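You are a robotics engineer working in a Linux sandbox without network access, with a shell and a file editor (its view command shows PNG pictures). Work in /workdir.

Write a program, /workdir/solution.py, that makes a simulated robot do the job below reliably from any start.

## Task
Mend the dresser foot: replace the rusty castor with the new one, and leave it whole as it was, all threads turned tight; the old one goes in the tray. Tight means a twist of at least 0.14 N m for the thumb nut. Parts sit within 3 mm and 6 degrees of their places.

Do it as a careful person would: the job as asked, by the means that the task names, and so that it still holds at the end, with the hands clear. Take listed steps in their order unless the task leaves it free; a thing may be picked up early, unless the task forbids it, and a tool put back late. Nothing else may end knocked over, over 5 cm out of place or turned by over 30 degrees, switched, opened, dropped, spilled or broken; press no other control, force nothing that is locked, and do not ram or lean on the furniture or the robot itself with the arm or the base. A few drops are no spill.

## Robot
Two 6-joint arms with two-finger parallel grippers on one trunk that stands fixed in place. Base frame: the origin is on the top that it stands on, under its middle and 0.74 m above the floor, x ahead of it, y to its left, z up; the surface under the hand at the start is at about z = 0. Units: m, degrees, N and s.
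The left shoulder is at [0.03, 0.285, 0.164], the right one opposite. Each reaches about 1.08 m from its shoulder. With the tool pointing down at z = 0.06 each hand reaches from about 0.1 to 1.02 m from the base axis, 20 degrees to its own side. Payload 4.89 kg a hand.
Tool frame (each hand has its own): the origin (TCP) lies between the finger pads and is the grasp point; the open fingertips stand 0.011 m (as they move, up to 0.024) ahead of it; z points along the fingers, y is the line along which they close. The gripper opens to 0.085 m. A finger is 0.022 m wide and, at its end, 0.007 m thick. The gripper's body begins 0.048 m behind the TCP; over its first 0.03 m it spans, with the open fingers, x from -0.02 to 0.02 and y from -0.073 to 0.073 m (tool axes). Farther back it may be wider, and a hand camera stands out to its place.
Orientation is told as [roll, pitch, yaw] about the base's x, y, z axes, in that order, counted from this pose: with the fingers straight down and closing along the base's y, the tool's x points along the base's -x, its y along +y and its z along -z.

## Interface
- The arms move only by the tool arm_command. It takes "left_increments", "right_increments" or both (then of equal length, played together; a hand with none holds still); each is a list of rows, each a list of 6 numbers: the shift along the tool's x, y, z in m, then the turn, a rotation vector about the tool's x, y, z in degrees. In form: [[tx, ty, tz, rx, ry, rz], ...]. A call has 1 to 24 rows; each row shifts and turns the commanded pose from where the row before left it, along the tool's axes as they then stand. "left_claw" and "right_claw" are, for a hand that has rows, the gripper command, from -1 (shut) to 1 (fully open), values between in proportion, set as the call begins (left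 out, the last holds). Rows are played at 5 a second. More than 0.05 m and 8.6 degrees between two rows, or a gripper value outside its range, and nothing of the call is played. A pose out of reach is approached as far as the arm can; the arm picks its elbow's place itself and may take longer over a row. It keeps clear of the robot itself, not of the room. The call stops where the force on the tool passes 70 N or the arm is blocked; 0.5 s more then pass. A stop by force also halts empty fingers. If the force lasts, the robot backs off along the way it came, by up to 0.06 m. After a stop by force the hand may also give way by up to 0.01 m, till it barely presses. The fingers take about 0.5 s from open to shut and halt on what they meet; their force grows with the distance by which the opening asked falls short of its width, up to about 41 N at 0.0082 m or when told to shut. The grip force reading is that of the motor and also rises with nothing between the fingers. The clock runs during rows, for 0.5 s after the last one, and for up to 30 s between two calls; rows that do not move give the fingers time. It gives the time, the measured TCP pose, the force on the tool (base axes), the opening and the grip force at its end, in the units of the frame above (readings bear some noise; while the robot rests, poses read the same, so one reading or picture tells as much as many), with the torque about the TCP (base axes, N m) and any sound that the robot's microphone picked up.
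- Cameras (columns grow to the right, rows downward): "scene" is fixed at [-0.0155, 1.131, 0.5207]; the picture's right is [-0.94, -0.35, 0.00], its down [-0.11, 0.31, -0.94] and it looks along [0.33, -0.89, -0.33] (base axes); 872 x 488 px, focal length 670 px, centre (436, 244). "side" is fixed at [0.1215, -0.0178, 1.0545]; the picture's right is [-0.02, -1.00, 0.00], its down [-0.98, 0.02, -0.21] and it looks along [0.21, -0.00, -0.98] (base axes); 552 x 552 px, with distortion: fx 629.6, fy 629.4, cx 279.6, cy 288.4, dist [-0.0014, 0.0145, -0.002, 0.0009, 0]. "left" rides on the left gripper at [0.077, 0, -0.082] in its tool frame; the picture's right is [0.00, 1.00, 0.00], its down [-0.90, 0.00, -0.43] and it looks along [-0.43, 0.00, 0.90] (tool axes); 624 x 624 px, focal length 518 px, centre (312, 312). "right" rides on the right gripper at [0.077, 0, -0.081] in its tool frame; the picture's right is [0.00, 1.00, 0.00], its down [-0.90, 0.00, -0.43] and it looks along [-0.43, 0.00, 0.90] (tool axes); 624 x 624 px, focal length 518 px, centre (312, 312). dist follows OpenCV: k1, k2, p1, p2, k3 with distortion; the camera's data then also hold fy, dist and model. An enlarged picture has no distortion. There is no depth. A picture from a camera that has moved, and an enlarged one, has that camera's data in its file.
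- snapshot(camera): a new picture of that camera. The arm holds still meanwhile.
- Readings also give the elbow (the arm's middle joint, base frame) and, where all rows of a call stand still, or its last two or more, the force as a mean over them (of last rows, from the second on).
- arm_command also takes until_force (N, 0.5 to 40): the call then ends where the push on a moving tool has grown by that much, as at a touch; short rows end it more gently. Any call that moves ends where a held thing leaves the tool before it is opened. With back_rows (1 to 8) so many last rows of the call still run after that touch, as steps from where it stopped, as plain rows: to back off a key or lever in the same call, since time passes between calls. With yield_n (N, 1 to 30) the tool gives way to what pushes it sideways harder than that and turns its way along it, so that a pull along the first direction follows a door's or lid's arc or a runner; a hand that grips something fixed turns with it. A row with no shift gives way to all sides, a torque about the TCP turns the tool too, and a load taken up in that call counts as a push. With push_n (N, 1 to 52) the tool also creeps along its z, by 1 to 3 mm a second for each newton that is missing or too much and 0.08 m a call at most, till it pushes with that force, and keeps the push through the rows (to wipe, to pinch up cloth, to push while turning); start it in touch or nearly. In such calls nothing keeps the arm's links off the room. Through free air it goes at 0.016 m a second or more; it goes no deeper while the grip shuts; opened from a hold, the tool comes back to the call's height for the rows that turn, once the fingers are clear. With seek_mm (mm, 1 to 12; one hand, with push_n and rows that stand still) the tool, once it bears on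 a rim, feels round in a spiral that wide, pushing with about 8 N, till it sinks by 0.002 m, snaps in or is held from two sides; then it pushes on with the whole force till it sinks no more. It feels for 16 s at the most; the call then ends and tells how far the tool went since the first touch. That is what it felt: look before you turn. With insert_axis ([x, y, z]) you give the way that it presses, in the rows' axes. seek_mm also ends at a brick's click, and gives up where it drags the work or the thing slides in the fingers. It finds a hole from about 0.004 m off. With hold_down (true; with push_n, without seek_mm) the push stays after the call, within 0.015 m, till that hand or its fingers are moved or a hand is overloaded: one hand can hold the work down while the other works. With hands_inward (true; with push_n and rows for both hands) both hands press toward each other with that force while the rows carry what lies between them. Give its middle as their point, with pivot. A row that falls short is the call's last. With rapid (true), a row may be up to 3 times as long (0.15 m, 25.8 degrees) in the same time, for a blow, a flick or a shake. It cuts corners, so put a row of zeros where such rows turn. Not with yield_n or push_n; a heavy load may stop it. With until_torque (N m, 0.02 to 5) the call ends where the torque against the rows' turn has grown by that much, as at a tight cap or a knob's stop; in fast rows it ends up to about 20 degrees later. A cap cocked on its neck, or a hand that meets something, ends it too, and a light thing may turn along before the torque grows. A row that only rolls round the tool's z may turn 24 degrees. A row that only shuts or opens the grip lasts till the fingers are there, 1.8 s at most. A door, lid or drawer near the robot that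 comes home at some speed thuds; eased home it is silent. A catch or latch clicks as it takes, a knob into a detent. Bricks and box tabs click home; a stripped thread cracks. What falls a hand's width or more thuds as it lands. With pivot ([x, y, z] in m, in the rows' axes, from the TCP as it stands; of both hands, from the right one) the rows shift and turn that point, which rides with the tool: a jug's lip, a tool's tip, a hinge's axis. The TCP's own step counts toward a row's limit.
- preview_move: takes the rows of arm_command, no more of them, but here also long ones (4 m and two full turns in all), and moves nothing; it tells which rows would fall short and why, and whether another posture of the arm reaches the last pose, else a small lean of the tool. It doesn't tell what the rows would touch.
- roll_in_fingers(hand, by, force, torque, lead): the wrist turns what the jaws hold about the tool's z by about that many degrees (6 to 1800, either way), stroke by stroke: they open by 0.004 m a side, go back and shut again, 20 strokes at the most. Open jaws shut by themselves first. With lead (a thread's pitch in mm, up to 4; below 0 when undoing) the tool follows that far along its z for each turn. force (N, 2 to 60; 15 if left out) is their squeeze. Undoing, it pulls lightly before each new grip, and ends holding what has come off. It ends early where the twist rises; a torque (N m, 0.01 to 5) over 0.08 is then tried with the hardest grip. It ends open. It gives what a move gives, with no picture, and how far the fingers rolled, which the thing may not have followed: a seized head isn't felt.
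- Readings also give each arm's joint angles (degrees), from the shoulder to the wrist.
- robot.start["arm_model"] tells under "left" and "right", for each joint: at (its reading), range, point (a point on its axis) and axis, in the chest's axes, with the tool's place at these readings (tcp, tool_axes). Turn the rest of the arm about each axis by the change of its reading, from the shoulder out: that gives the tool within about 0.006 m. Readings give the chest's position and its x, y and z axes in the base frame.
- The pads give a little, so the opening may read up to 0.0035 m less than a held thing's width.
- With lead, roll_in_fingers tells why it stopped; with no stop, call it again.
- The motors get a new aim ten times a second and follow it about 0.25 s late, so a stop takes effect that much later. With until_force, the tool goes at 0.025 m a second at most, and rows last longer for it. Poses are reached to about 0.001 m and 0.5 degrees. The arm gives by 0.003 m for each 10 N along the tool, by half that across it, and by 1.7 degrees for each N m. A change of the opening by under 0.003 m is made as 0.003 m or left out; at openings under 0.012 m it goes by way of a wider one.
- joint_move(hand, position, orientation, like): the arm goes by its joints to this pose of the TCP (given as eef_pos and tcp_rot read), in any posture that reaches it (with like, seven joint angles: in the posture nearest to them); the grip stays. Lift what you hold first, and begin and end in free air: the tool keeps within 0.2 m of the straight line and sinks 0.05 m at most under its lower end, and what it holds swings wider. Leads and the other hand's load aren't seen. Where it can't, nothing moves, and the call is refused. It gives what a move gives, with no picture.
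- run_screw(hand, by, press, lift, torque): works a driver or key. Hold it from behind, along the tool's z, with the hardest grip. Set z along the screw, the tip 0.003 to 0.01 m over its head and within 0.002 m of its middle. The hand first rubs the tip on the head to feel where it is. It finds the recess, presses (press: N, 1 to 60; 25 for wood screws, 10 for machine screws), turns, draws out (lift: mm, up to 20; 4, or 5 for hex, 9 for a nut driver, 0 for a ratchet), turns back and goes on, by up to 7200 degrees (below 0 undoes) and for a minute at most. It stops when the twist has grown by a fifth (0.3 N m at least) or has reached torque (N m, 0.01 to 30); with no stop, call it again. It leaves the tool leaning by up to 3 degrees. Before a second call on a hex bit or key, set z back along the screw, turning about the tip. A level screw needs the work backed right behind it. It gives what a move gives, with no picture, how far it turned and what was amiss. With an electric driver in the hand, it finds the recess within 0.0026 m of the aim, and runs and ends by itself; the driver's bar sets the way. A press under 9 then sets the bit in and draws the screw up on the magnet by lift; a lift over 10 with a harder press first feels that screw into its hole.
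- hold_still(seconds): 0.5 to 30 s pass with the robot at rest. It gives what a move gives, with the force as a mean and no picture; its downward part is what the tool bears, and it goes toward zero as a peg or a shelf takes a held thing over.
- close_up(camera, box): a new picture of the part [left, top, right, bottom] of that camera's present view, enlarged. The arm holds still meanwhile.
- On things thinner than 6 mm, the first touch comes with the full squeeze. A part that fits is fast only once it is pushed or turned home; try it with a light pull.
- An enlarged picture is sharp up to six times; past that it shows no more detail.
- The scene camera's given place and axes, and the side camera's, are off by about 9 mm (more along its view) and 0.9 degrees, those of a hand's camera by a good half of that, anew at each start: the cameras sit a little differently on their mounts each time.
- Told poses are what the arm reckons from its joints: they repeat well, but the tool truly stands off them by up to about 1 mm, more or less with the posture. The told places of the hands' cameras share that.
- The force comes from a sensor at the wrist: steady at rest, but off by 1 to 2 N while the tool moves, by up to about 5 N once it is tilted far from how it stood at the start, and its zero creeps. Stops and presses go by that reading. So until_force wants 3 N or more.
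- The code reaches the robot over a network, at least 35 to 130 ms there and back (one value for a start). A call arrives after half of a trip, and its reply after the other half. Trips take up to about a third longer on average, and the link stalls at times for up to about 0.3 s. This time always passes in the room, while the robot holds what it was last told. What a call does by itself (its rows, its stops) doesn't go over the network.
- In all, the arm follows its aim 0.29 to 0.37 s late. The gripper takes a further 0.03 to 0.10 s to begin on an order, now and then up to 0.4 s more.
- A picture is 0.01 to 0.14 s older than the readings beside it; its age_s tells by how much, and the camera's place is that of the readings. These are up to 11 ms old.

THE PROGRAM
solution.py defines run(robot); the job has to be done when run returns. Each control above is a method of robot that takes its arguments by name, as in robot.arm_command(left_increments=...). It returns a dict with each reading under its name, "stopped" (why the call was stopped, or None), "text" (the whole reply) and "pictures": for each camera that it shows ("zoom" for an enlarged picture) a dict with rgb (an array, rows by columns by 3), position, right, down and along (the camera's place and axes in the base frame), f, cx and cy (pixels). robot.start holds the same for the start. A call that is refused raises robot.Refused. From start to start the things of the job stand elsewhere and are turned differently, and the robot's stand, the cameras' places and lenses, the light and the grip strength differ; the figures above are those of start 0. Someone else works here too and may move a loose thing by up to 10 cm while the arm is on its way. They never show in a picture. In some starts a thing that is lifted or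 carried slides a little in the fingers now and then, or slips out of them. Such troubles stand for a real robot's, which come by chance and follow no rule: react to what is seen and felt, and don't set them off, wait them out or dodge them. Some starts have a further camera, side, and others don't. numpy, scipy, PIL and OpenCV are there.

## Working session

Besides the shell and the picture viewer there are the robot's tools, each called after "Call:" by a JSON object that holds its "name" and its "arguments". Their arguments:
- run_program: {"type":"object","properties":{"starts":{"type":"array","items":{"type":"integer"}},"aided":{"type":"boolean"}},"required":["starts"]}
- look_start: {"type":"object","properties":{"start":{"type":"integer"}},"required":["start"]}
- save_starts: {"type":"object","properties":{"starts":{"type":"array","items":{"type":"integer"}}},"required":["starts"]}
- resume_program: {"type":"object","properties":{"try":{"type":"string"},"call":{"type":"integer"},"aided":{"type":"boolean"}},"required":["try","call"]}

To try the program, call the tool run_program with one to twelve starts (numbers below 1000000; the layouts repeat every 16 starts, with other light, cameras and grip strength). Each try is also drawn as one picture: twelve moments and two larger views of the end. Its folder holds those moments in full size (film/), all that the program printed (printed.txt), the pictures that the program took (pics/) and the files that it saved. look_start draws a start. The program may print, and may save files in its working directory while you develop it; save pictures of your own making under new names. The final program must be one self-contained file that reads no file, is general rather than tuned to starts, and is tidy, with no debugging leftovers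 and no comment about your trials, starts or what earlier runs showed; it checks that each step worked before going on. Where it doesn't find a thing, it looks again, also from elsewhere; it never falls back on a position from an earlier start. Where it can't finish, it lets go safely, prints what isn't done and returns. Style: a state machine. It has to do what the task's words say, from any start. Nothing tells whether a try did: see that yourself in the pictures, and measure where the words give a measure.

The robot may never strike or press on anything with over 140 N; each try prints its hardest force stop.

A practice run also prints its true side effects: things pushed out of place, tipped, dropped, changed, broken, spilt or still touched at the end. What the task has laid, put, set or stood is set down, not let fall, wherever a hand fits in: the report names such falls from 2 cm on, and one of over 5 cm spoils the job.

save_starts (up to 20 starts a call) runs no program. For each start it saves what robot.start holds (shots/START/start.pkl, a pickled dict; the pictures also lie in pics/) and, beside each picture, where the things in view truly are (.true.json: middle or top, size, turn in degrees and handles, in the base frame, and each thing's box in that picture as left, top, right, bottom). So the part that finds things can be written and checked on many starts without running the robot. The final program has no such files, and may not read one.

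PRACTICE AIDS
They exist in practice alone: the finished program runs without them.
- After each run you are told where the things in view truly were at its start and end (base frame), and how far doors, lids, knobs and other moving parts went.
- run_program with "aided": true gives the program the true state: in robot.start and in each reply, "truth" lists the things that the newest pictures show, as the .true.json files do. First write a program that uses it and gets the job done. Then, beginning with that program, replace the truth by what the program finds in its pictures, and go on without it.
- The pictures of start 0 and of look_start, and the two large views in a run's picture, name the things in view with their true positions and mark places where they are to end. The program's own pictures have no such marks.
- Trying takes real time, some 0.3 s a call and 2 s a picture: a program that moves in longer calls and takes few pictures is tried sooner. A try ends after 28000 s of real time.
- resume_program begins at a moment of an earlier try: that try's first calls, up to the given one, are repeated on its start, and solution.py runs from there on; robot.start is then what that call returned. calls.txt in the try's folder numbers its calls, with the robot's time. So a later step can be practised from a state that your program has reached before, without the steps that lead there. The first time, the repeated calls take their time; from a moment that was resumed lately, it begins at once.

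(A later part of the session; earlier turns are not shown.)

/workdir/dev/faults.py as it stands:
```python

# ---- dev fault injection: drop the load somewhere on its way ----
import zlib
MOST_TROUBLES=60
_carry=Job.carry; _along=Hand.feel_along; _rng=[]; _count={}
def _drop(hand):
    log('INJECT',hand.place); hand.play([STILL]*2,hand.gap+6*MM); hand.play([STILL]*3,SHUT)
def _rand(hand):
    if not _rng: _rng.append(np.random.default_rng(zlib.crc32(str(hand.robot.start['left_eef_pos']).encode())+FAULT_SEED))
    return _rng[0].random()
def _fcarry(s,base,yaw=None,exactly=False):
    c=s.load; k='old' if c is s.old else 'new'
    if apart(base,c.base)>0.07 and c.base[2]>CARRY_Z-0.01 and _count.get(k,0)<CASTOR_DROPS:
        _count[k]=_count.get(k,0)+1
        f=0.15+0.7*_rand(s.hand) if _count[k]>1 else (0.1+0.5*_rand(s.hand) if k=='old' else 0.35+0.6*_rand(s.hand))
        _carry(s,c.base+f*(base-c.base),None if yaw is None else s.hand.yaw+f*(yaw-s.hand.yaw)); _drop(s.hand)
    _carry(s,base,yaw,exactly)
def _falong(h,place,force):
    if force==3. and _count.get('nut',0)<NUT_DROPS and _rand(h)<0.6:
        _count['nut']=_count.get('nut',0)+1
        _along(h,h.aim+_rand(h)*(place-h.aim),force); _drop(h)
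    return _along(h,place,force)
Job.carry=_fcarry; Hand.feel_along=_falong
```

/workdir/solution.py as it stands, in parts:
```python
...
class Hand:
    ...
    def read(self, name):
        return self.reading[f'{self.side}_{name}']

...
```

```bash
cd /workdir && sed -n 1,330p src/d_job.py
```

```text
# ------------------------------------------------------------------ things

STUDS = corners(0., 0.)
RESTS = np.array([[0.068, -0.050, 0.], [0.030, 0.058, 0.], [0.020, -0.063, 0.]])
TURNING_SPOTS = np.array([RESTS[2], RESTS[0], [-0.048, -0.072, 0.]])


@dataclass
class Foot:
    """Its own frame lies on the table under the castor, with x towards the first stud."""
    centre: np.ndarray
    angle: float

    def place(self, spots):
        return at_height(self.centre, 0.) + spots @ turn(self.angle * UP).T

    def spot(self, places):
        return (places - at_height(self.centre, 0.)) @ turn(self.angle * UP)

    def covers(self, place):
        ahead, left, _ = self.spot(place)
        return -WOOD_BEHIND < ahead < WOOD_AHEAD and abs(left) < WOOD_SIDE

    def edges(self):
        """Points on the edges of the wood and of the rim along its far and left sides."""
        wood = WOOD[0][0][::3]
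        rim = wood[(wood[:, 0] > WOOD_AHEAD) | (wood[:, 1] > WOOD_SIDE)] + RIM_Z * UP
        return self.place(np.vstack([wood + WOOD_Z * UP, rim, rim + [RIM_W, RIM_W, 0.]]))


@dataclass(eq=False)
class Nut:
    """stage is 'to undo', 'stray', 'laid', 'started' or 'tight'; spot is its top, on the foot."""
    stud: int
    spot: np.ndarray
    stage: str = 'to undo'
    axis: np.ndarray = None             # of a stray nut, from its collar to its top face

    @property
    def at_stud(self):
        return apart(self.spot, STUDS[self.stud]) < 6 * MM


@dataclass(eq=False)
class Castor:
    """stage is 'mounted', 'loose' or 'in tray'; base is the middle of the plate's underside."""
    stage: str
    base: np.ndarray = None
    axes: np.ndarray = None             # of the plate
    fork: np.ndarray = None             # the axes of the fork, which swivels on the plate
    berth: np.ndarray = None            # where it may be set down if its way is barred

    @property
    def top(self):
        return self.base + PLATE_T * self.axes[:, 2]

    @property
    def angle(self):
        return bearing(upright(self.axes)[:, 0])

    @property
    def trail(self):
        return bearing(upright(self.fork)[:, 0])

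    @property
    def astray(self):
        return self.stage == 'loose' and self.berth is not None and apart(self.base, self.berth) > 0.03

    def hide_in(self, view):
        view.hide(wheel_points(self.base, self.fork))
        view.hide(self.top + 1.03 * PLATE[0][0] @ self.axes.T)
        return view

    def grasp(self, yaw, lean):
        """The tool's place and axes for holding it by the cheeks of its fork."""
        axes = self.fork @ attitude(yaw - self.trail, lean)
        return self.base + self.fork @ [6 * MM, 0., AXLE_H + 2 * MM] - 5 * MM * axes[:, 2], axes


# --------------------------------------------------------------------- job

WORK_AREA = np.array([0.35, 0., BOARD_Z])
BESIDE = np.array([-0.06, 0.24, 0.])    # from the foot to where the search for the tray begins
CARRY_Z = 0.084                         # a carried plate passes over the foot at this height
NUT_CARRY_Z = 0.086                     # so does the top of a carried nut
NUT_HOLD = 0.014                        # from a held nut's top up to the tool point
HOVER = 0.026                           # from there up to where the hand looks at the nut
STROKE_GAP, NUT_GAP, CASTOR_GAP = 0.032, 0.036, 0.050
TIGHT = 0.23                            # N m, well over the 0.14 that is asked for
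TURNING_LEAN = 62.                      # the lean at which a fallen nut is set down
MOST_TURNS, MOST_STEPS, MOST_REPEATS = 10, 160, 5


class Job:
    """The state machine. A state does one step, checks it and returns the next state."""

    def __init__(self, robot):
        self.robot, self.hand = robot, Hand(robot, 'left', robot.start)
        self.foot = self.tray = None
        self.nuts = [Nut(k, at_height(STUDS[k], SEATED_Z)) for k in (1, 0, 2)]
        self.old, self.new = Castor('mounted'), Castor('loose')
        self.nut = None                 # the nut being worked on
        self.load = None                # the loose thing in the fingers
        self.end_yaw = 0.               # the hand's yaw at the end of a castor's way
        self.roomy = False

    def run(self):
        state, troubles = self.choose, Counter()
        for _ in range(MOST_STEPS):
            log('STATE', state.__name__)  # dev
            try:
                state = state()
            except (Trouble, self.robot.Refused) as trouble:
                print(f'Trouble in {state.__name__}: {trouble}.')
                log('TROUBLE', state.__name__, trouble)  # dev
                troubles[str(trouble)] += 1
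                if troubles[str(trouble)] > MOST_REPEATS:
                    break
                state = self.let_go if state in (self.lay_nut, self.set_castor_down) else self.recover
            if state is None:
                return
        self.give_up()

    # ---- states that steer

    def choose(self):
        if not self.roomy:
            return self.make_room
        if self.foot is None:
            return self.survey
        self.check_rests(self.locate_foot())
        if self.select('stray') and not (self.old.astray or self.new.astray):
            return self.find_stray_nut
        if self.select('to undo'):
            return self.undo_nut
        if self.old.stage != 'in tray':
            return self.take_old_castor
        if self.new.stage != 'mounted':
            return self.take_new_castor
        if self.select('started'):
            return self.do_up_nut
        if self.select('laid'):
            return self.take_nut
        return self.inspect

    def recover(self):
        """Put what is still in the fingers in a safe place."""
        if self.load is None or not self.hand.holding:
            return self.let_go
        return self.lay_nut if self.load is self.nut else self.set_castor_down

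    def let_go(self):
        """Open the fingers, setting down on the spot what they hold, and get clear."""
        hand, load = self.hand, self.load
        for nut in self.nuts:
            if nut is load:
                nut.stage, nut.spot = 'stray', self.foot.spot(hand.place)
            elif nut.stage == 'laid':
                nut.stage = 'stray'     # until it is seen at its rest again
        if isinstance(load, Castor):
            load.stage, load.base = 'loose', at_height(hand.place, BOARD_Z)
        self.load, squeezed, hand.squeezing = None, hand.squeezing, False
        if load is not None and hand.gap > SHUT + 4 * MM:
            hand.play(hand.shift_rows(-hand.place[2], 3 * MM), until_force=4.)
        if squeezed:
            hand.grip(np.clip(hand.gap + 12 * MM, NUT_GAP, FULLY_OPEN))
        hand.rise(TRAVEL_Z)
        return self.choose

    def give_up(self):
        undone = [f'a nut is {nut.stage}' for nut in self.nuts if nut.stage != 'tight']
        undone += ['the new castor is not on the foot'] * (self.new.stage != 'mounted')
        undone += ['the old castor is not in the tray'] * (self.old.stage != 'in tray')
        print(f"Not done: {'; '.join(undone) or 'the last check'}.")
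        try:
            self.let_go()
        except (Trouble, self.robot.Refused) as trouble:
            print(f'The hand is not clear: {trouble}.')

    # ---- states that prepare and conclude

    def make_room(self):
        """Fold the right arm up, so that the left one reaches the whole board."""
        self.hand.rise(0.36)
        self.hand.move([0.45, 0.25, 0.36])
        right = Hand(self.robot, 'right', self.hand.reading)
        right.rise(0.40)
        for place in ([0.48, -0.22, 0.58], [0.35, -0.08, 0.62], [0.12, -0.05, 0.66]):
            right.move(place)
        self.roomy = True
        return self.survey

    def survey(self):
        """Find the foot, and the camera's true mount from seeing its nuts from all sides."""
        hand = self.hand
        centre, angle = self.seek('the foot', find_seated_nuts, [WORK_AREA], 0.42)
        sights = []
        for look in ((0.28, 0, LOOK_LEAN), (0.21, 90, 0), (0.19, 10, 0), (0.21, -70, 0), (0.19, -150, 0)):
            view = hand.look(centre, *look)
            for k, guess in enumerate(corners(centre, angle) if view else []):
                top = find_nut(view, guess, 22 * MM)
                if top is not None:
                    sights.append((view.picture, k, view.pixels(top)))
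        if len(sights) < 9:
            raise Trouble('the nuts are not seen from enough sides')
        mount, centre, angle, miss = calibrate(sights, centre, angle)
        log('SURVEY', mount, centre, round(angle, 1), round(miss * 1e3, 2), len(sights))  # dev
        if miss > 1.5 * MM:
            raise Trouble('the views of the nuts do not agree')
        hand.mount, self.foot = mount, Foot(centre, angle)
        return self.choose

    def inspect(self):
        """See that all is as it should be, and leave the hand high above it."""
        def nuts_home(view, _):
            tops = [find_nut(view, self.foot.place(nut.spot), 3 * MM) for nut in self.nuts]
            return tops if all(top is not None for top in tops) else None

        self.seek('the three nuts', nuts_home, [self.foot.centre], 0.28)
        self.check_tray()
        self.hand.rise(0.30)
        print('Done: the new castor is on, its nuts are tight and the old one is in the tray.')

    # ---- states for the nuts

    def undo_nut(self):
        nut = self.nut
        first, last = self.free_sector()
        self.reach_for_nut(first)
        for _ in range(int(MOST_TURNS * 360 / (last - first))):
            if nut.spot[2] < STARTED_Z - 1.5 * MM:
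                self.stroke(last)
            else:
                self.stroke(last, 12., until_torque=0.15)
            if nut.spot[2] > STARTED_Z - MM and self.comes_away():
                self.load = nut
                return self.lay_nut
            self.swing_back(first)
        raise Trouble('the nut does not come off')

    def lay_nut(self):
        """Set the held nut down at its rest on the foot's bare wood."""
        hand, nut, rest = self.hand, self.nut, self.rest(self.nut)
        if nut.at_stud:
            self.roll_nut(self.carrying_yaw(rest, np.arange(*self.free_sector(), 2.)))
        self.carry_nut(rest)
        hand.touch_down(rest[2] + NUT_HOLD, 12 * MM, 10 * MM)
        hand.grip(NUT_GAP)
        self.load, nut.stage, nut.spot = None, 'laid', self.foot.spot(rest)
        self.look_at_nut()
        return self.choose

    def find_stray_nut(self):
        """Look for a nut that has fallen or been moved, and see from above how it lies."""
        nut = self.nut

        def closely(view, place):
            middle = self.unknown_brass(view, place)
            pose = middle is not None and find_fallen_nut(view, middle)
            return (view, *pose) if pose else None

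        middle = self.seek('a nut', self.unknown_brass, [self.foot.place(nut.spot), WORK_AREA], 0.3)
        view, middle, nut.axis = self.seek('a nut', closely, [middle], 0.25)
        nut.spot = self.foot.spot(middle)
        if nut.axis[2] == 0:
            return self.right_nut
        nut.spot[2] += NUT_H - NUT_R
        if nut.at_stud:
            nut.stage, nut.spot[2] = 'to undo', STARTED_Z
            return self.undo_nut
        if shows_collar(view, self.foot.place(nut.spot)):
            nut.axis = -UP
            return self.right_nut
        self.pick_up_nut(self.rest(nut), YAWS)
        return self.lay_nut

    def right_nut(self):
        """Take a nut that lies on its side or its top, and tip it a quarter turn towards upright."""
        hand, nut = self.hand, self.nut
        middle = self.foot.place(nut.spot)
        if nut.axis[2] < 0:
            middle -= (NUT_H - KNURL_H) * UP
            grips = itertools.product(sorted(YAWS[::5], key=abs), [-20.], [0.])
        else:
            yaws = bearing(-nut.axis) + np.array([0., 8., -8., 180.])
            grips = itertools.product(wrap(yaws + 55) - 55, (-15., -8., 0.), (0., 12., -12.))
        place, angles = self.roomiest([middle], grips)
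        spots = self.foot.place(TURNING_SPOTS + (WOOD_Z + NUT_R) * UP)
        end, end_angles = self.roomiest(spots, [(yaw, TURNING_LEAN, 0.) for yaw in (-120., -105., -135.)])
        hand.move(at_height(place, TRAVEL_Z), angles, NUT_GAP)
        hand.settle(place + 30 * MM * UP, angles)
        if not hand.feel_along(place, 4.) and hand.place[2] > place[2] + 5 * MM:
            raise Trouble('something is in the way')
        hand.grip(SHUT)
        self.load = nut
        hand.feel_to(TRAVEL_Z)
        hand.move(at_height(end, TRAVEL_Z), (end_angles[0], 0., 0.))
        hand.move(at_height(end, TRAVEL_Z), end_angles)
        hand.touch_down(end[2], 8 * MM, 8 * MM)
        hand.grip(NUT_GAP)
        self.load, nut.spot = None, self.foot.spot(end)
        hand.rise(TRAVEL_Z)
        hand.move(hand.aim, (hand.yaw, 0., 0.))
        return self.choose

    def take_nut(self):
        """Bring a nut onto the tip of its stud."""
        hand = self.hand
        goal = self.foot.place(at_height(STUDS[self.nut.stud], STARTED_Z))
        first, last = self.free_sector()
        self.pick_up_nut(goal, np.arange(first, last, 2.))
        self.carry_nut(goal)
        self.roll_nut(last)
        view, due = hand.see(), hand.place + NUT_HOLD * hand.axes[:, 2]
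        top = find_nut(view, due, 3 * MM)
        log('NUT HELD', None if top is None else (top - due) * 1e3)  # dev
        if top is None:
            raise Trouble('the nut has slid in the fingers')
        hand.settle(hand.place + at_height(goal - top, 0.), (last, 0., 0.))
        hand.touch_down(STARTED_Z + NUT_HOLD, 5 * MM, 4 * MM)
        return self.start_nut

    def start_nut(self):
        """Turn the nut under a light push; its thread should then hold it against a pull."""
        hand, nut = self.hand, self.nut
        nut.spot = at_height(STUDS[nut.stud], STARTED_Z)
        self.stroke(self.free_sector()[0], 12., push_n=7., until_torque=0.15)
        if self.comes_away():
            raise Trouble('the thread does not take the nut')
```

```bash
cd /workdir && sed -n 330,800p src/d_job.py
```

```text
            raise Trouble('the thread does not take the nut')
        hand.grip(NUT_GAP)
        self.load, nut.stage = None, 'started'
        return self.do_up_nut

    def do_up_nut(self):
        first, last = self.free_sector()
        self.reach_for_nut(last)
        for _ in range(int(MOST_TURNS * 360 / (last - first))):
            near = self.nut.spot[2] < SEATED_Z + 1.5 * MM
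            if self.stroke(first, 8. if near else 23.9, until_torque=0.1):
                return self.tighten_nut
            self.swing_back(last)
        self.nut.stage = 'to undo'
        raise Trouble('the nut does not come home')

    def tighten_nut(self):
        """Turn on in small steps until the twist is high, then see that the nut is down."""
        hand, nut = self.hand, self.nut
        first, last = self.free_sector()
        for _ in range(3):
            self.swing_back(last)
            idle = hand.twist
            hand.grip(SHUT)
            while hand.yaw > first + 2 and hand.twist - idle < TIGHT:
                hand.play(hand.roll_rows(-2.9, PITCH, 1.5) + [STILL])
            if hand.twist - idle >= TIGHT:
                break
        else:
            raise Trouble('the nut does not get tight')
        log('TWIST', round(hand.twist - idle, 2))  # dev
        hand.grip(NUT_GAP)
        top, _, quality = fit_outline([hand.see()], NUT, at_height(hand.place, SEATED_Z + MM),
                                      shift=(0, 0, 3), reach=3.)
        log('HOME', round((top[2] - SEATED_Z) * 1e3, 1), round(quality, 2), round((nut.spot[2] - SEATED_Z) * 1e3, 1))  # dev
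        if nut.spot[2] > SEATED_Z + 2 * MM or (quality > 0.5 and top[2] > SEATED_Z + 2.5 * MM):
            nut.stage = 'to undo'
            raise Trouble('the nut binds before it is down')
        nut.stage, nut.spot[2] = 'tight', SEATED_Z
        return self.choose

    # ---- states for the castors

    def take_old_castor(self):
        if self.old.stage == 'loose' and self.lies_in_tray():
            return self.choose
        self.locate_tray()
        self.take_castor(self.old, self.tray, (0., -30., -60., 30., 60.))
        return self.put_in_tray

    def put_in_tray(self):
        hand, castor = self.hand, self.old
        self.carry(at_height(castor.base, CARRY_Z))
        castor.berth = self.tray
        for _ in range(4):
            self.carry(at_height(self.tray, CARRY_Z), self.end_yaw)
            tray, share = find_tray(self.look_at_load(), self.tray)
            log('TRAY NOW', tray - self.tray, round(share, 2))  # dev
            if share < 0.03:
                break
            moved, self.tray = apart(tray, self.tray), tray
            if moved < 10 * MM:
                self.carry(at_height(castor.base, TRAY_RIM_Z + 8 * MM))
                self.set_down(TRAY_FLOOR_Z)
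                return self.check_tray
        raise Trouble('the tray is not under the castor')

    def check_tray(self):
        if not self.lies_in_tray():
            raise Trouble('the old castor does not lie in the tray')
        return self.choose

    def take_new_castor(self):
        castor = self.new
        sides = [self.foot.centre + BESIDE * [1, side, 1] for side in (-1, 1)]
        self.locate_castor(castor, [castor.base] * (castor.base is not None) + sides + [WORK_AREA])
        turn_due = wrap(self.foot.angle - castor.angle)
        self.take_castor(castor, self.foot.centre, (turn_due, turn_due - 360 * np.sign(turn_due)))
        return self.set_castor_down if self.select('stray') else self.bring_to_foot

    def bring_to_foot(self):
        """Hold the new castor over the foot, a little aside, and see the studs past it."""
        castor, foot = self.new, self.foot
        away = at_height(castor.base - foot.centre, 0.)
        if np.linalg.norm(away) > 0.22:
            self.carry(castor.base - away * (1 - 0.22 / np.linalg.norm(away)), self.end_yaw)
        self.carry(at_height(castor.base, CARRY_Z))
        tips = {}
        for aside in (0.03, 0.05, 0.065):
            self.carry(at_height(foot.centre, CARRY_Z) + aside * heading(self.end_yaw), self.end_yaw)
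            view = self.look_at_load()
            for k, due in enumerate(foot.place(STUDS + STUD_Z * UP)):
                if (tip := find_stud(view, due, 5 * MM)) is not None:
                    tips[k] = tip
            log('STUDS', {k: (tip - foot.place(STUDS[k]))[:2] * 1e3 for k, tip in tips.items()})  # dev
            if len(tips) > 1:
                break
        if not tips:
            raise Trouble('the studs are not where they were')
        centre, foot.angle = fit_corners(tips, foot.angle)
        foot.centre = at_height(centre, WOOD_Z)
        return self.seat_castor

    def seat_castor(self):
        castor, foot = self.new, self.foot
        for tolerance in (0., 0.5 * MM, 0.7 * MM, MM, 1.3 * MM):
            change = wrap(foot.angle - castor.angle, 120)
            misses = apart(corners(castor.base, foot.angle - change), foot.place(STUDS))
            log('ALIGN', misses * 1e3)  # dev
            if misses.max() < tolerance:
                self.set_down(WOOD_Z)
                castor.stage = 'mounted'
                return self.choose
            self.carry(at_height(foot.centre, STUD_Z + 5 * MM), self.hand.yaw + change, exactly=True)
            self.look_at_load()
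        raise Trouble('the holes do not come over the studs')

    def set_castor_down(self):
        castor = self.load
        self.hand.rise(CARRY_Z + AXLE_H + 7 * MM)
        self.hand.feel_along(at_height(castor.berth, self.hand.aim[2]), 4.)
        return self.let_go

    # ---- finding things

    def select(self, stage):
        self.nut = next((nut for nut in self.nuts if nut.stage == stage), None)
        return self.nut is not None

    def seek(self, name, find, places, distance):
        """Look at one place after another, from several sides, until find gives something."""
        for place in places:
            for view in self.hand.views(place, distance):
                found = find(view, place)
                if found is not None:
                    return found
        raise Trouble(f'{name} cannot be seen')

    def locate_foot(self):
        """Bring the poses of the foot and of the castor on it up to date; returns the view."""
        foot = self.foot
        castor = next((castor for castor in (self.old, self.new) if castor.stage == 'mounted'), None)

        def find(view, place):
            wood = find_wood(view, at_height(place, WOOD_Z), foot.angle)
            return wood and (view, *wood)

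        for _ in range(3):
            view, centre, foot.angle = self.seek('the foot', find, [foot.centre, WORK_AREA], 0.28)
            foot.centre = centre
            if apart(view.position, centre) < 0.02:
                break
        if castor is not None:
            plate = find_plate(view, centre + PLATE_T * UP, turn(foot.angle * UP), 4 * MM, outline=PLATE[:1])
            if plate is not None:
                foot.centre, foot.angle = at_height(plate[0], WOOD_Z), bearing(plate[1][:, 0])
            castor.base, castor.axes = foot.centre, turn(foot.angle * UP)
            castor.fork = find_fork(view, castor.base, castor.axes)
        log('FOOT', foot.centre, round(foot.angle, 1))  # dev
        return view

    def check_rests(self, view):
        """Count as laid those stray nuts that the view shows upright at their rests."""
        for nut in self.nuts:
            top = find_nut(view, self.rest(nut), 4 * MM) if nut.stage == 'stray' else None
            if top is not None and not shows_collar(view, top):
                nut.stage, nut.spot = 'laid', self.foot.spot(top)

    def locate_tray(self):
        def find(view, place):
            middle, share = find_tray(view, place)
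            log('TRAY', middle, round(share, 2))  # dev
            return middle if share > 0.4 else None

        sides = [self.foot.centre + BESIDE * [1, side, 1] for side in (1, -1)]
        self.tray = self.seek('the tray', find, [self.tray] * (self.tray is not None) + sides, 0.36)

    def locate_castor(self, castor, places):
        """Find a loose castor, first roughly and then from close by."""
        other = self.new if castor is self.old else self.old

        def roughly(view, place):
            aslant = filter(None, (self.hand.look(place, 0.34, yaw, 0.) for yaw in (-90, 90, 0)))
            return find_loose_plate([view, next(aslant, view)], place, other.base)

        def closely(view, place):
            plate = find_plate(view, place, axes, 6 * MM, (-2., 0., 2.))
            return plate and (view, *plate)

        top, axes = self.seek('a castor', roughly, places, 0.36)
        view, top, axes = self.seek('a castor', closely, [top], 0.26)
        if tilt_of(axes) < 3:
            axes = upright(axes)
        castor.base = top - PLATE_T * axes[:, 2]
        castor.fork = find_fork(view, castor.base, axes)
        thirds = round(wrap(bearing(axes.T @ castor.fork[:, 0]) + 180) / 120)
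        castor.axes = axes @ turn(120 * thirds * UP)
        log('CASTOR', castor.base, round(castor.angle, 1), round(castor.trail, 1), round(tilt_of(axes), 1))  # dev

    def lies_in_tray(self):
        """Find the old castor, and note and tell whether it lies flat in the tray."""
        castor = self.old
        castor.stage = 'loose'
        self.locate_castor(castor, [castor.base, WORK_AREA])
        tray, share = find_tray(castor.hide_in(self.hand.see()), castor.base)
        log('IN TRAY', tray - castor.base, round(share, 2))  # dev
        if share > 0.3 and apart(tray, castor.base) < 0.05 and castor.base[2] < TRAY_FLOOR_Z + 5 * MM:
            castor.stage = 'in tray'
        return castor.stage == 'in tray'

    def unknown_brass(self, view, place):
        """The rough middle of the nut nearest to a place, of those that are not accounted for."""
        known = [view.pixels(self.foot.place(nut.spot)) for nut in self.nuts if nut.stage != 'stray']
        patches = Plan(view, at_height(place, WOOD_Z + NUT_R + MM), 0.2, 1.5 * MM).brass()
        for middle, _ in sorted(patches, key=lambda patch: apart(patch[0], place)):
            pixel = view.pixels(middle)
            if all(np.linalg.norm(pixel - other) * view.pixel_size(middle) > NUT_R for other in known):
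                return middle if self.foot.covers(middle) else view.on_level(pixel, BOARD_Z + NUT_R)
        return None

    def look_at_nut(self):
        """Hover over the nut being worked on and note where its top is."""
        nut = self.nut
        due = self.foot.place(nut.spot)
        self.hand.move(due + (NUT_HOLD + HOVER) * UP)
        view = self.hand.see()
        top = find_nut(view, due, 8 * MM)
        log('NUT', None if top is None else (top - due) * 1e3)  # dev
        if top is None or (nut.stage == 'laid' and shows_collar(view, top)):
            if nut.stage == 'laid' or nut.spot[2] > STARTED_Z - 1.5 * MM:
                nut.stage = 'stray'
            raise Trouble('a nut is not as it was')
        nut.spot = self.foot.spot(top)
        return top

    def look_at_load(self):
        """Note how the castor sits in the fingers; returns the view with it left out."""
        castor, view = self.load, self.hand.see()
        view.hide(wheel_points(castor.base, castor.fork))
        plate = find_plate(view, castor.top, castor.axes, 15 * MM, np.arange(-21, 22, 1.5))
        if plate is None:
            raise Trouble('the plate of the held castor is not seen')
        castor.base, castor.axes = plate[0] - PLATE_T * plate[1][:, 2], plate[1]
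        return castor.hide_in(view)

    # ---- handling the nuts

    def obstacles(self, *ends):
        """Points of all that the fingers must miss while they bring a nut to or from the ends."""
        points = [self.foot.edges()]
        points += [wheel_points(c.base, c.fork) for c in (self.old, self.new) if c.fork is not None]
        points += [self.foot.place(nut.spot) + NUT[0][0] for nut in self.nuts if nut is not self.nut]
        points += [tip + STUD[0][0] for tip in self.foot.place(STUDS + STUD_Z * UP)
                   if apart(ends, tip).min() > 8 * MM]
        return np.vstack(points)

    def free_sector(self):
        """The yaws between which the fingers can turn the nut without meeting wheel or rim."""
        top = self.foot.place(at_height(STUDS[self.nut.stud], SEATED_Z))
        obstacles = self.obstacles(top)
        runs = [list(yaws) for free, yaws in itertools.groupby(
            YAWS, lambda yaw: room(obstacles, top + NUT_HOLD * UP, attitude(yaw), STROKE_GAP) > 1.5 * MM) if free]
        best = max(runs, key=lambda run: min(run[-1] - run[0], 90) - 0.01 * abs(np.mean(run) + 20), default=[0])
        half = min(best[-1] - best[0], 90) / 2
        log('SECTOR', best[0], best[-1])  # dev
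        if half < 15:
            raise Trouble('there is no room to turn a nut')
        return np.mean(best) - half, np.mean(best) + half

    def rest(self, nut):
        return self.foot.place(at_height(RESTS[nut.stud], WOOD_Z + NUT_H))

    def roomiest(self, middles, grips):
        """The tool's place and angles for holding a knurl: the first in reach with room enough."""
        obstacles = self.obstacles(self.foot.place(self.nut.spot))
        poses = [(middle - (NUT_HOLD + KNURL_H / 2) * attitude(*angles)[:, 2], angles)
                 for angles in grips for middle in middles]
        rooms = [min(room(obstacles, place, attitude(*angles), NUT_GAP), 2 * MM) for place, angles in poses]
        for k in np.argsort(np.negative(rooms), kind='stable')[:20]:
            place, angles = poses[k]
            if self.hand.reaches([(at_height(place, TRAVEL_Z), (angles[0], 0., 0.)),
                                  (at_height(place, TRAVEL_Z), angles), (place - 8 * MM * UP, angles)]):
                log('ROOMIEST', place, np.array(angles), round(rooms[k] * 1e3, 1))  # dev
                return place, angles
        raise Trouble('a nut is out of reach')

    def room_on_way(self, goal, yaws):
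        """For each yaw, the fingers' room at the ends of the nut's way and along its low part."""
        ends = np.array([self.foot.place(self.nut.spot), goal])
        low = np.linspace(*(at_height(end, NUT_CARRY_Z - 5 * MM) for end in ends), 8)
        obstacles = self.obstacles(*ends)
        return np.array([[min(room(obstacles, top + NUT_HOLD * UP, attitude(yaw), NUT_GAP) for top in tops)
                          for yaw in yaws] for tops in (ends, low)])

    def carrying_yaw(self, goal, yaws):
        at_ends, between = np.minimum(self.room_on_way(goal, yaws), 10 * MM)
        best = np.argmax(at_ends + 0.5 * np.maximum(between, 0.) - 0.005 * MM * abs(yaws - yaws.mean()))
        log('WAY', yaws[best], round(at_ends[best] * 1e3, 1), round(between[best] * 1e3, 1))  # dev
        return yaws[best]

    def reach_for_nut(self, yaw):
        """Put the open fingers round the nut being worked on."""
        hand = self.hand
        hand.rise(TRAVEL_Z)
        hand.move(at_height(self.foot.place(self.nut.spot), TRAVEL_Z), (yaw, 0., 0.), NUT_GAP)
        top = self.look_at_nut()
        hand.settle(top + (NUT_HOLD + 13 * MM) * UP, (yaw, 0., 0.))
        hand.feel_to(top[2] + NUT_HOLD)

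    def pick_up_nut(self, goal, yaws):
        self.reach_for_nut(self.carrying_yaw(goal, yaws))
        self.load = self.nut
        self.hand.grip(SHUT)

    def carry_nut(self, goal):
        """Carry the nut to above the goal, low if there is room for that."""
        hand = self.hand
        z = NUT_CARRY_Z if self.room_on_way(goal, [hand.yaw]).min() > 2 * MM else TRAVEL_Z
        for higher in (0., 0.01, 0.02):
            hand.feel_to(z + higher + NUT_HOLD)
            if hand.feel_along(at_height(goal, z + higher + NUT_HOLD), 3.):
                self.nut.spot = self.foot.spot(goal)
                return
            log('CAUGHT')  # dev
        raise Trouble('the nut catches on its way')

    def roll_nut(self, yaw):
        """Turn the hand to this yaw with the nut held clear above its stud."""
        self.hand.feel_to(NUT_CARRY_Z + NUT_HOLD)
        self.hand.play(self.hand.roll_rows(yaw - self.hand.yaw))

    def stroke(self, yaw, most=23.9, **options):
        """Grip the nut and turn it along its thread until the hand has this yaw."""
        hand, start = self.hand, self.hand.yaw
        ended = hand.play([STILL] + hand.roll_rows(yaw - start, PITCH, most), SHUT, **options)
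        self.nut.spot[2] += PITCH * (hand.yaw - start) / 360
        return ended

    def swing_back(self, yaw):
        self.hand.play([STILL] + self.hand.roll_rows(yaw - self.hand.yaw), STROKE_GAP, 0.2)

    def comes_away(self):
        """Pull lightly at the held nut: either it rises, or the pull grows and is eased again."""
        hand = self.hand
        z, aim_z, idle = hand.place[2], hand.aim[2], min(hand.upthrust, 0.)
        for _ in range(9):
            hand.play(hand.shift_rows(1.2 * MM, 2 * MM) + [STILL] * 2)
            if hand.upthrust < max(idle - 3., -5.):
                break
            if hand.place[2] > z + 2.5 * MM:
                log('PULL free', hand.upthrust, idle)  # dev
                return True
        log('PULL held', hand.upthrust, idle, round((hand.place[2] - z) * 1e3, 1))  # dev
        hand.play(hand.shift_rows(aim_z - hand.aim[2], 3 * MM))
        return False

    # ---- handling the castors

    def plan_grasp(self, castor, goal, turns):
        """The tool's place and angles for taking a castor, and which turn to give it on its way."""
        yaws = sorted(castor.trail + np.arange(-360., 361., 180.), key=lambda yaw: abs(yaw + 30))
        for lean, yaw, turn_due in itertools.product((0., 15., 25., 35., -15.), yaws, turns):
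            here, axes = castor.grasp(yaw, lean)
            angles, end_angles = angles_of(axes, yaw), (yaw + turn_due, lean, 0.)
            there = goal + attitude(*end_angles) @ axes.T @ (here - castor.base)
            if angles[1] < -25 or min(yaw, yaw + turn_due) < -250 or max(yaw, yaw + turn_due) > 115:
                continue
            if self.hand.reaches([(here + 0.08 * UP, angles), (here - 5 * MM * UP, angles),
                                  (there + 0.07 * UP, end_angles), (there - 15 * MM * UP, end_angles)]):
                log('GRASP', angles, lean, turn_due)  # dev
                return here, angles, turn_due
        raise Trouble('a castor is out of reach')

    def take_castor(self, castor, goal, turns):
        hand = self.hand
        place, angles, turn_due = self.plan_grasp(castor, goal, turns)
        over = place + 0.055 * castor.axes[:, 2]
        hand.rise(TRAVEL_Z)
        hand.move(at_height(over, max(TRAVEL_Z, over[2] + 5 * MM)), angles, CASTOR_GAP)
        hand.move(over, angles)
        castor.stage = 'loose'
        if find_plate(hand.see(), castor.top, castor.axes, 4 * MM) is None:
            raise Trouble('a castor is not where it was')
        if not hand.feel_along(place, 5.):
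            raise Trouble('something is in the way')
        hand.grip(SHUT)
        self.load, self.end_yaw = castor, hand.yaw + turn_due
        on_board = castor.base[2] < BOARD_Z + 3 * MM
        if on_board or castor.berth is None:
            castor.berth = castor.base
        lift = 8 * MM if on_board else max(CARRY_Z - castor.base[2], 18 * MM)
        hand.feel_to(place[2] + lift, 10.)
        castor.base = castor.base + lift * UP

    def carry(self, base, yaw=None, exactly=False):
        """Bring the held castor's base to this place, holding it level."""
        hand, castor = self.hand, self.load
        yaw = hand.yaw if yaw is None else yaw
        change = turn((yaw - hand.yaw) * UP) @ upright(castor.axes) @ castor.axes.T
        place, angles = base + change @ (hand.place - castor.base), angles_of(change @ hand.axes, yaw)
        if exactly:
            hand.settle(place, angles)
        elif not hand.feel_along(place, 4., angles):
            raise Trouble('the castor catches on its way')
        castor.base = base + hand.place - place
        castor.axes, castor.fork = change @ castor.axes, change @ castor.fork

    def set_down(self, z):
        hand, castor = self.hand, self.load
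        hand.touch_down(hand.place[2] + z - castor.base[2], 8 * MM, 4 * MM)
        hand.grip(CASTOR_GAP)
        self.load, castor.base = None, at_height(castor.base, z)


def run(robot):
    Job(robot).run()
```

```bash
cd /workdir && cp -r src /tmp/src_018 && cat dev/build.sh && dev/build.sh && python3 -c "import ast;ast.parse(open('solution.py').read())" && wc -l solution.py && tail -60 solution.py && cat dev/off.py dev/ed.py
```

```text
#!/bin/bash
# dev build: logger appended.  'final' strips the dev lines.
cd /workdir
if [ "$1" = final ]; then cat src/*.py | grep -v '# dev$' > solution.py; else cat src/*.py dev/logger.py > solution.py; fi
python3 -c "import ast;ast.parse(open('solution.py').read())" && python3 -m pyflakes solution.py 2>/dev/null; wc -l solution.py
if [ "$1" = faults ]; then echo "CASTOR_DROPS,NUT_DROPS,FAULT_SEED=$2,$3,$4" >> solution.py; cat dev/faults.py >> solution.py; fi
1445 solution.py
1445 solution.py
        if find_plate(hand.see(), castor.top, castor.axes, 4 * MM) is None:
            raise Trouble('a castor is not where it was')
        if not hand.feel_along(place, 5.):
            raise Trouble('something is in the way')
        hand.grip(SHUT)
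        self.load, self.end_yaw = castor, hand.yaw + turn_due
        on_board = castor.base[2] < BOARD_Z + 3 * MM
        if on_board or castor.berth is None:
            castor.berth = castor.base
        lift = 8 * MM if on_board else max(CARRY_Z - castor.base[2], 18 * MM)
        hand.feel_to(place[2] + lift, 10.)
        castor.base = castor.base + lift * UP

    def carry(self, base, yaw=None, exactly=False):
        """Bring the held castor's base to this place, holding it level."""
        hand, castor = self.hand, self.load
        yaw = hand.yaw if yaw is None else yaw
        change = turn((yaw - hand.yaw) * UP) @ upright(castor.axes) @ castor.axes.T
        place, angles = base + change @ (hand.place - castor.base), angles_of(change @ hand.axes, yaw)
        if exactly:
            hand.settle(place, angles)
        elif not hand.feel_along(place, 4., angles):
            raise Trouble('the castor catches on its way')
        castor.base = base + hand.place - place
        castor.axes, castor.fork = change @ castor.axes, change @ castor.fork

    def set_down(self, z):
        hand, castor = self.hand, self.load
        hand.touch_down(hand.place[2] + z - castor.base[2], 8 * MM, 4 * MM)
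        hand.grip(CASTOR_GAP)
        self.load, castor.base = None, at_height(castor.base, z)


def run(robot):
    Job(robot).run()

# ---- dev logger ----
_LOG=open('log.txt','w',buffering=1)
def log(*a):
    with np.printoptions(precision=4,suppress=True,linewidth=250): print(*a,file=_LOG)
class _Proxy:
    def __init__(s,r): s._r=r; s.start=r.start; s.Refused=r.Refused; s.n=0; s.last={}
    def __getattr__(s,name):
        def f(**k):
            s.n+=1
            d=getattr(s._r,name)(**k)
            txt=' | '.join(l for l in d['text'].split('\n') if not l.startswith(('left_','right_','chest','time','right joints','left joints')))
            txt=txt.replace('the force on the tool changed by as much as was asked; the commanded pose now lies on the row\'s line, as far along as the tool got','FORCE')[:260]
            if 'right_eef_pos' in d:
                side='left' if 'left_increments' in k else 'right' if 'right_increments' in k else s.last.get('side','left'); s.last['side']=side
                rows=k.get(side+'_increments',[]); a={x:(round(y,3) if isinstance(y,float) else y) for x,y in k.items() if 'increments' not in x}
                log(f"#{s.n} t{d['time']}",side[0].upper()+f'{len(rows)}r',a or '',d[side+'_eef_pos'],d[side+'_tcp_rot'],'F',d.get(side+'_mean force',d[side+'_ft_force']),'T',d[side+'_torque'],'g',d[side+'_finger_gap'],d[side+'_gripper_force'],txt)
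            else:
                log(f'#{s.n}',name,txt if name=='preview_move' else '')
                if d.get('truth') and name!='preview_move':
                    log('   TRUTH',[(t['name'].replace('castor ','').replace('thumb ',''),t['centre'],t.get('yaw',t.get('now')),t.get('tilt','')) for t in d['truth'] if 'centre' in t and t['name'] in ('thumb nut','new castor','rusty castor','dresser foot','new castor fork','rusty castor fork','tray')])
            return d
        return f
_run=run
def run(robot): _run(_Proxy(robot))
# offline helpers: exec sources, views with finger masks from the log
import sys,os,re,glob,ast,numpy as np
sys.path.insert(0,'/workdir/dev'); from io_ import *
os.chdir('/tmp'); src=''.join(open(f).read() for f in sorted(glob.glob('/workdir/src/*.py')))
QUIET=[False]
def log(*a):
    if QUIET[0]: return
    with np.printoptions(precision=4,suppress=True,linewidth=250): print('   ',*a)
exec(src)
class Run:
    def __init__(s,name):
        s.dir='/workdir/runs/'+name; s.pics=picmap(s.dir); s.state={}; s.truth={}; s.mount=np.zeros(6); s.after={}; s.st={}
        cur=None; st=None; n=0
        for l in open(s.dir+'/log.txt'):
            m=re.match(r'#(\d+) t\S+ L\d+r .*?(\[[^\]]*\]) (\[[^\]]*\]) F .* g (\S+)',l)
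            if m: cur=(np.array(ast.literal_eval(m[2])),ast.literal_eval(m[3]),float(m[4]))
            if l.startswith('#'): n=int(l[1:].split()[0]); s.state[n]=cur; s.after[n]=[]; s.st[n]=st
            elif 'TRUTH' in l: s.truth[n]=ast.literal_eval(l.split('TRUTH')[1].strip())
            else:
                if l.startswith('STATE'): st=l.split()[1]
                if n: s.after[n].append(l.strip())
            if l.startswith('SURVEY'): s.mount=np.array(l.split('[')[1].split(']')[0].split(),float)
    def hand(s,n):
        p,r,g=s.state[n]
        class R:
            def snapshot(_,camera): return {'pictures':{'left':load(s.pics[n])}}
        h=Hand(R(),'left',{'left_eef_pos':p,'left_tcp_rot':r,'left_finger_gap':g}); h.mount=s.mount; return h
    def view(s,n): return s.hand(n).see()
    def with_(s,key): return [n for n in s.pics if any(l.startswith(key) for l in s.after.get(n,[]))]
def sub(f,a,b):
    s=open(f).read(); assert s.count(a)==1,(f,a,s.count(a)); open(f,'w').write(s.replace(a,b))
def between(f,a,b,new):
    s=open(f).read(); assert s.count(a)==1,(f,a,s.count(a)); i=s.index(a); j=s.index(b,i+1) if b else len(s); open(f,'w').write(s[:i]+new+s[j:])
A='/workdir/src/a_shapes.py'; J='/workdir/src/d_job.py'; H='/workdir/src/c_hand.py'; V='/workdir/src/b_vision.py'
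```

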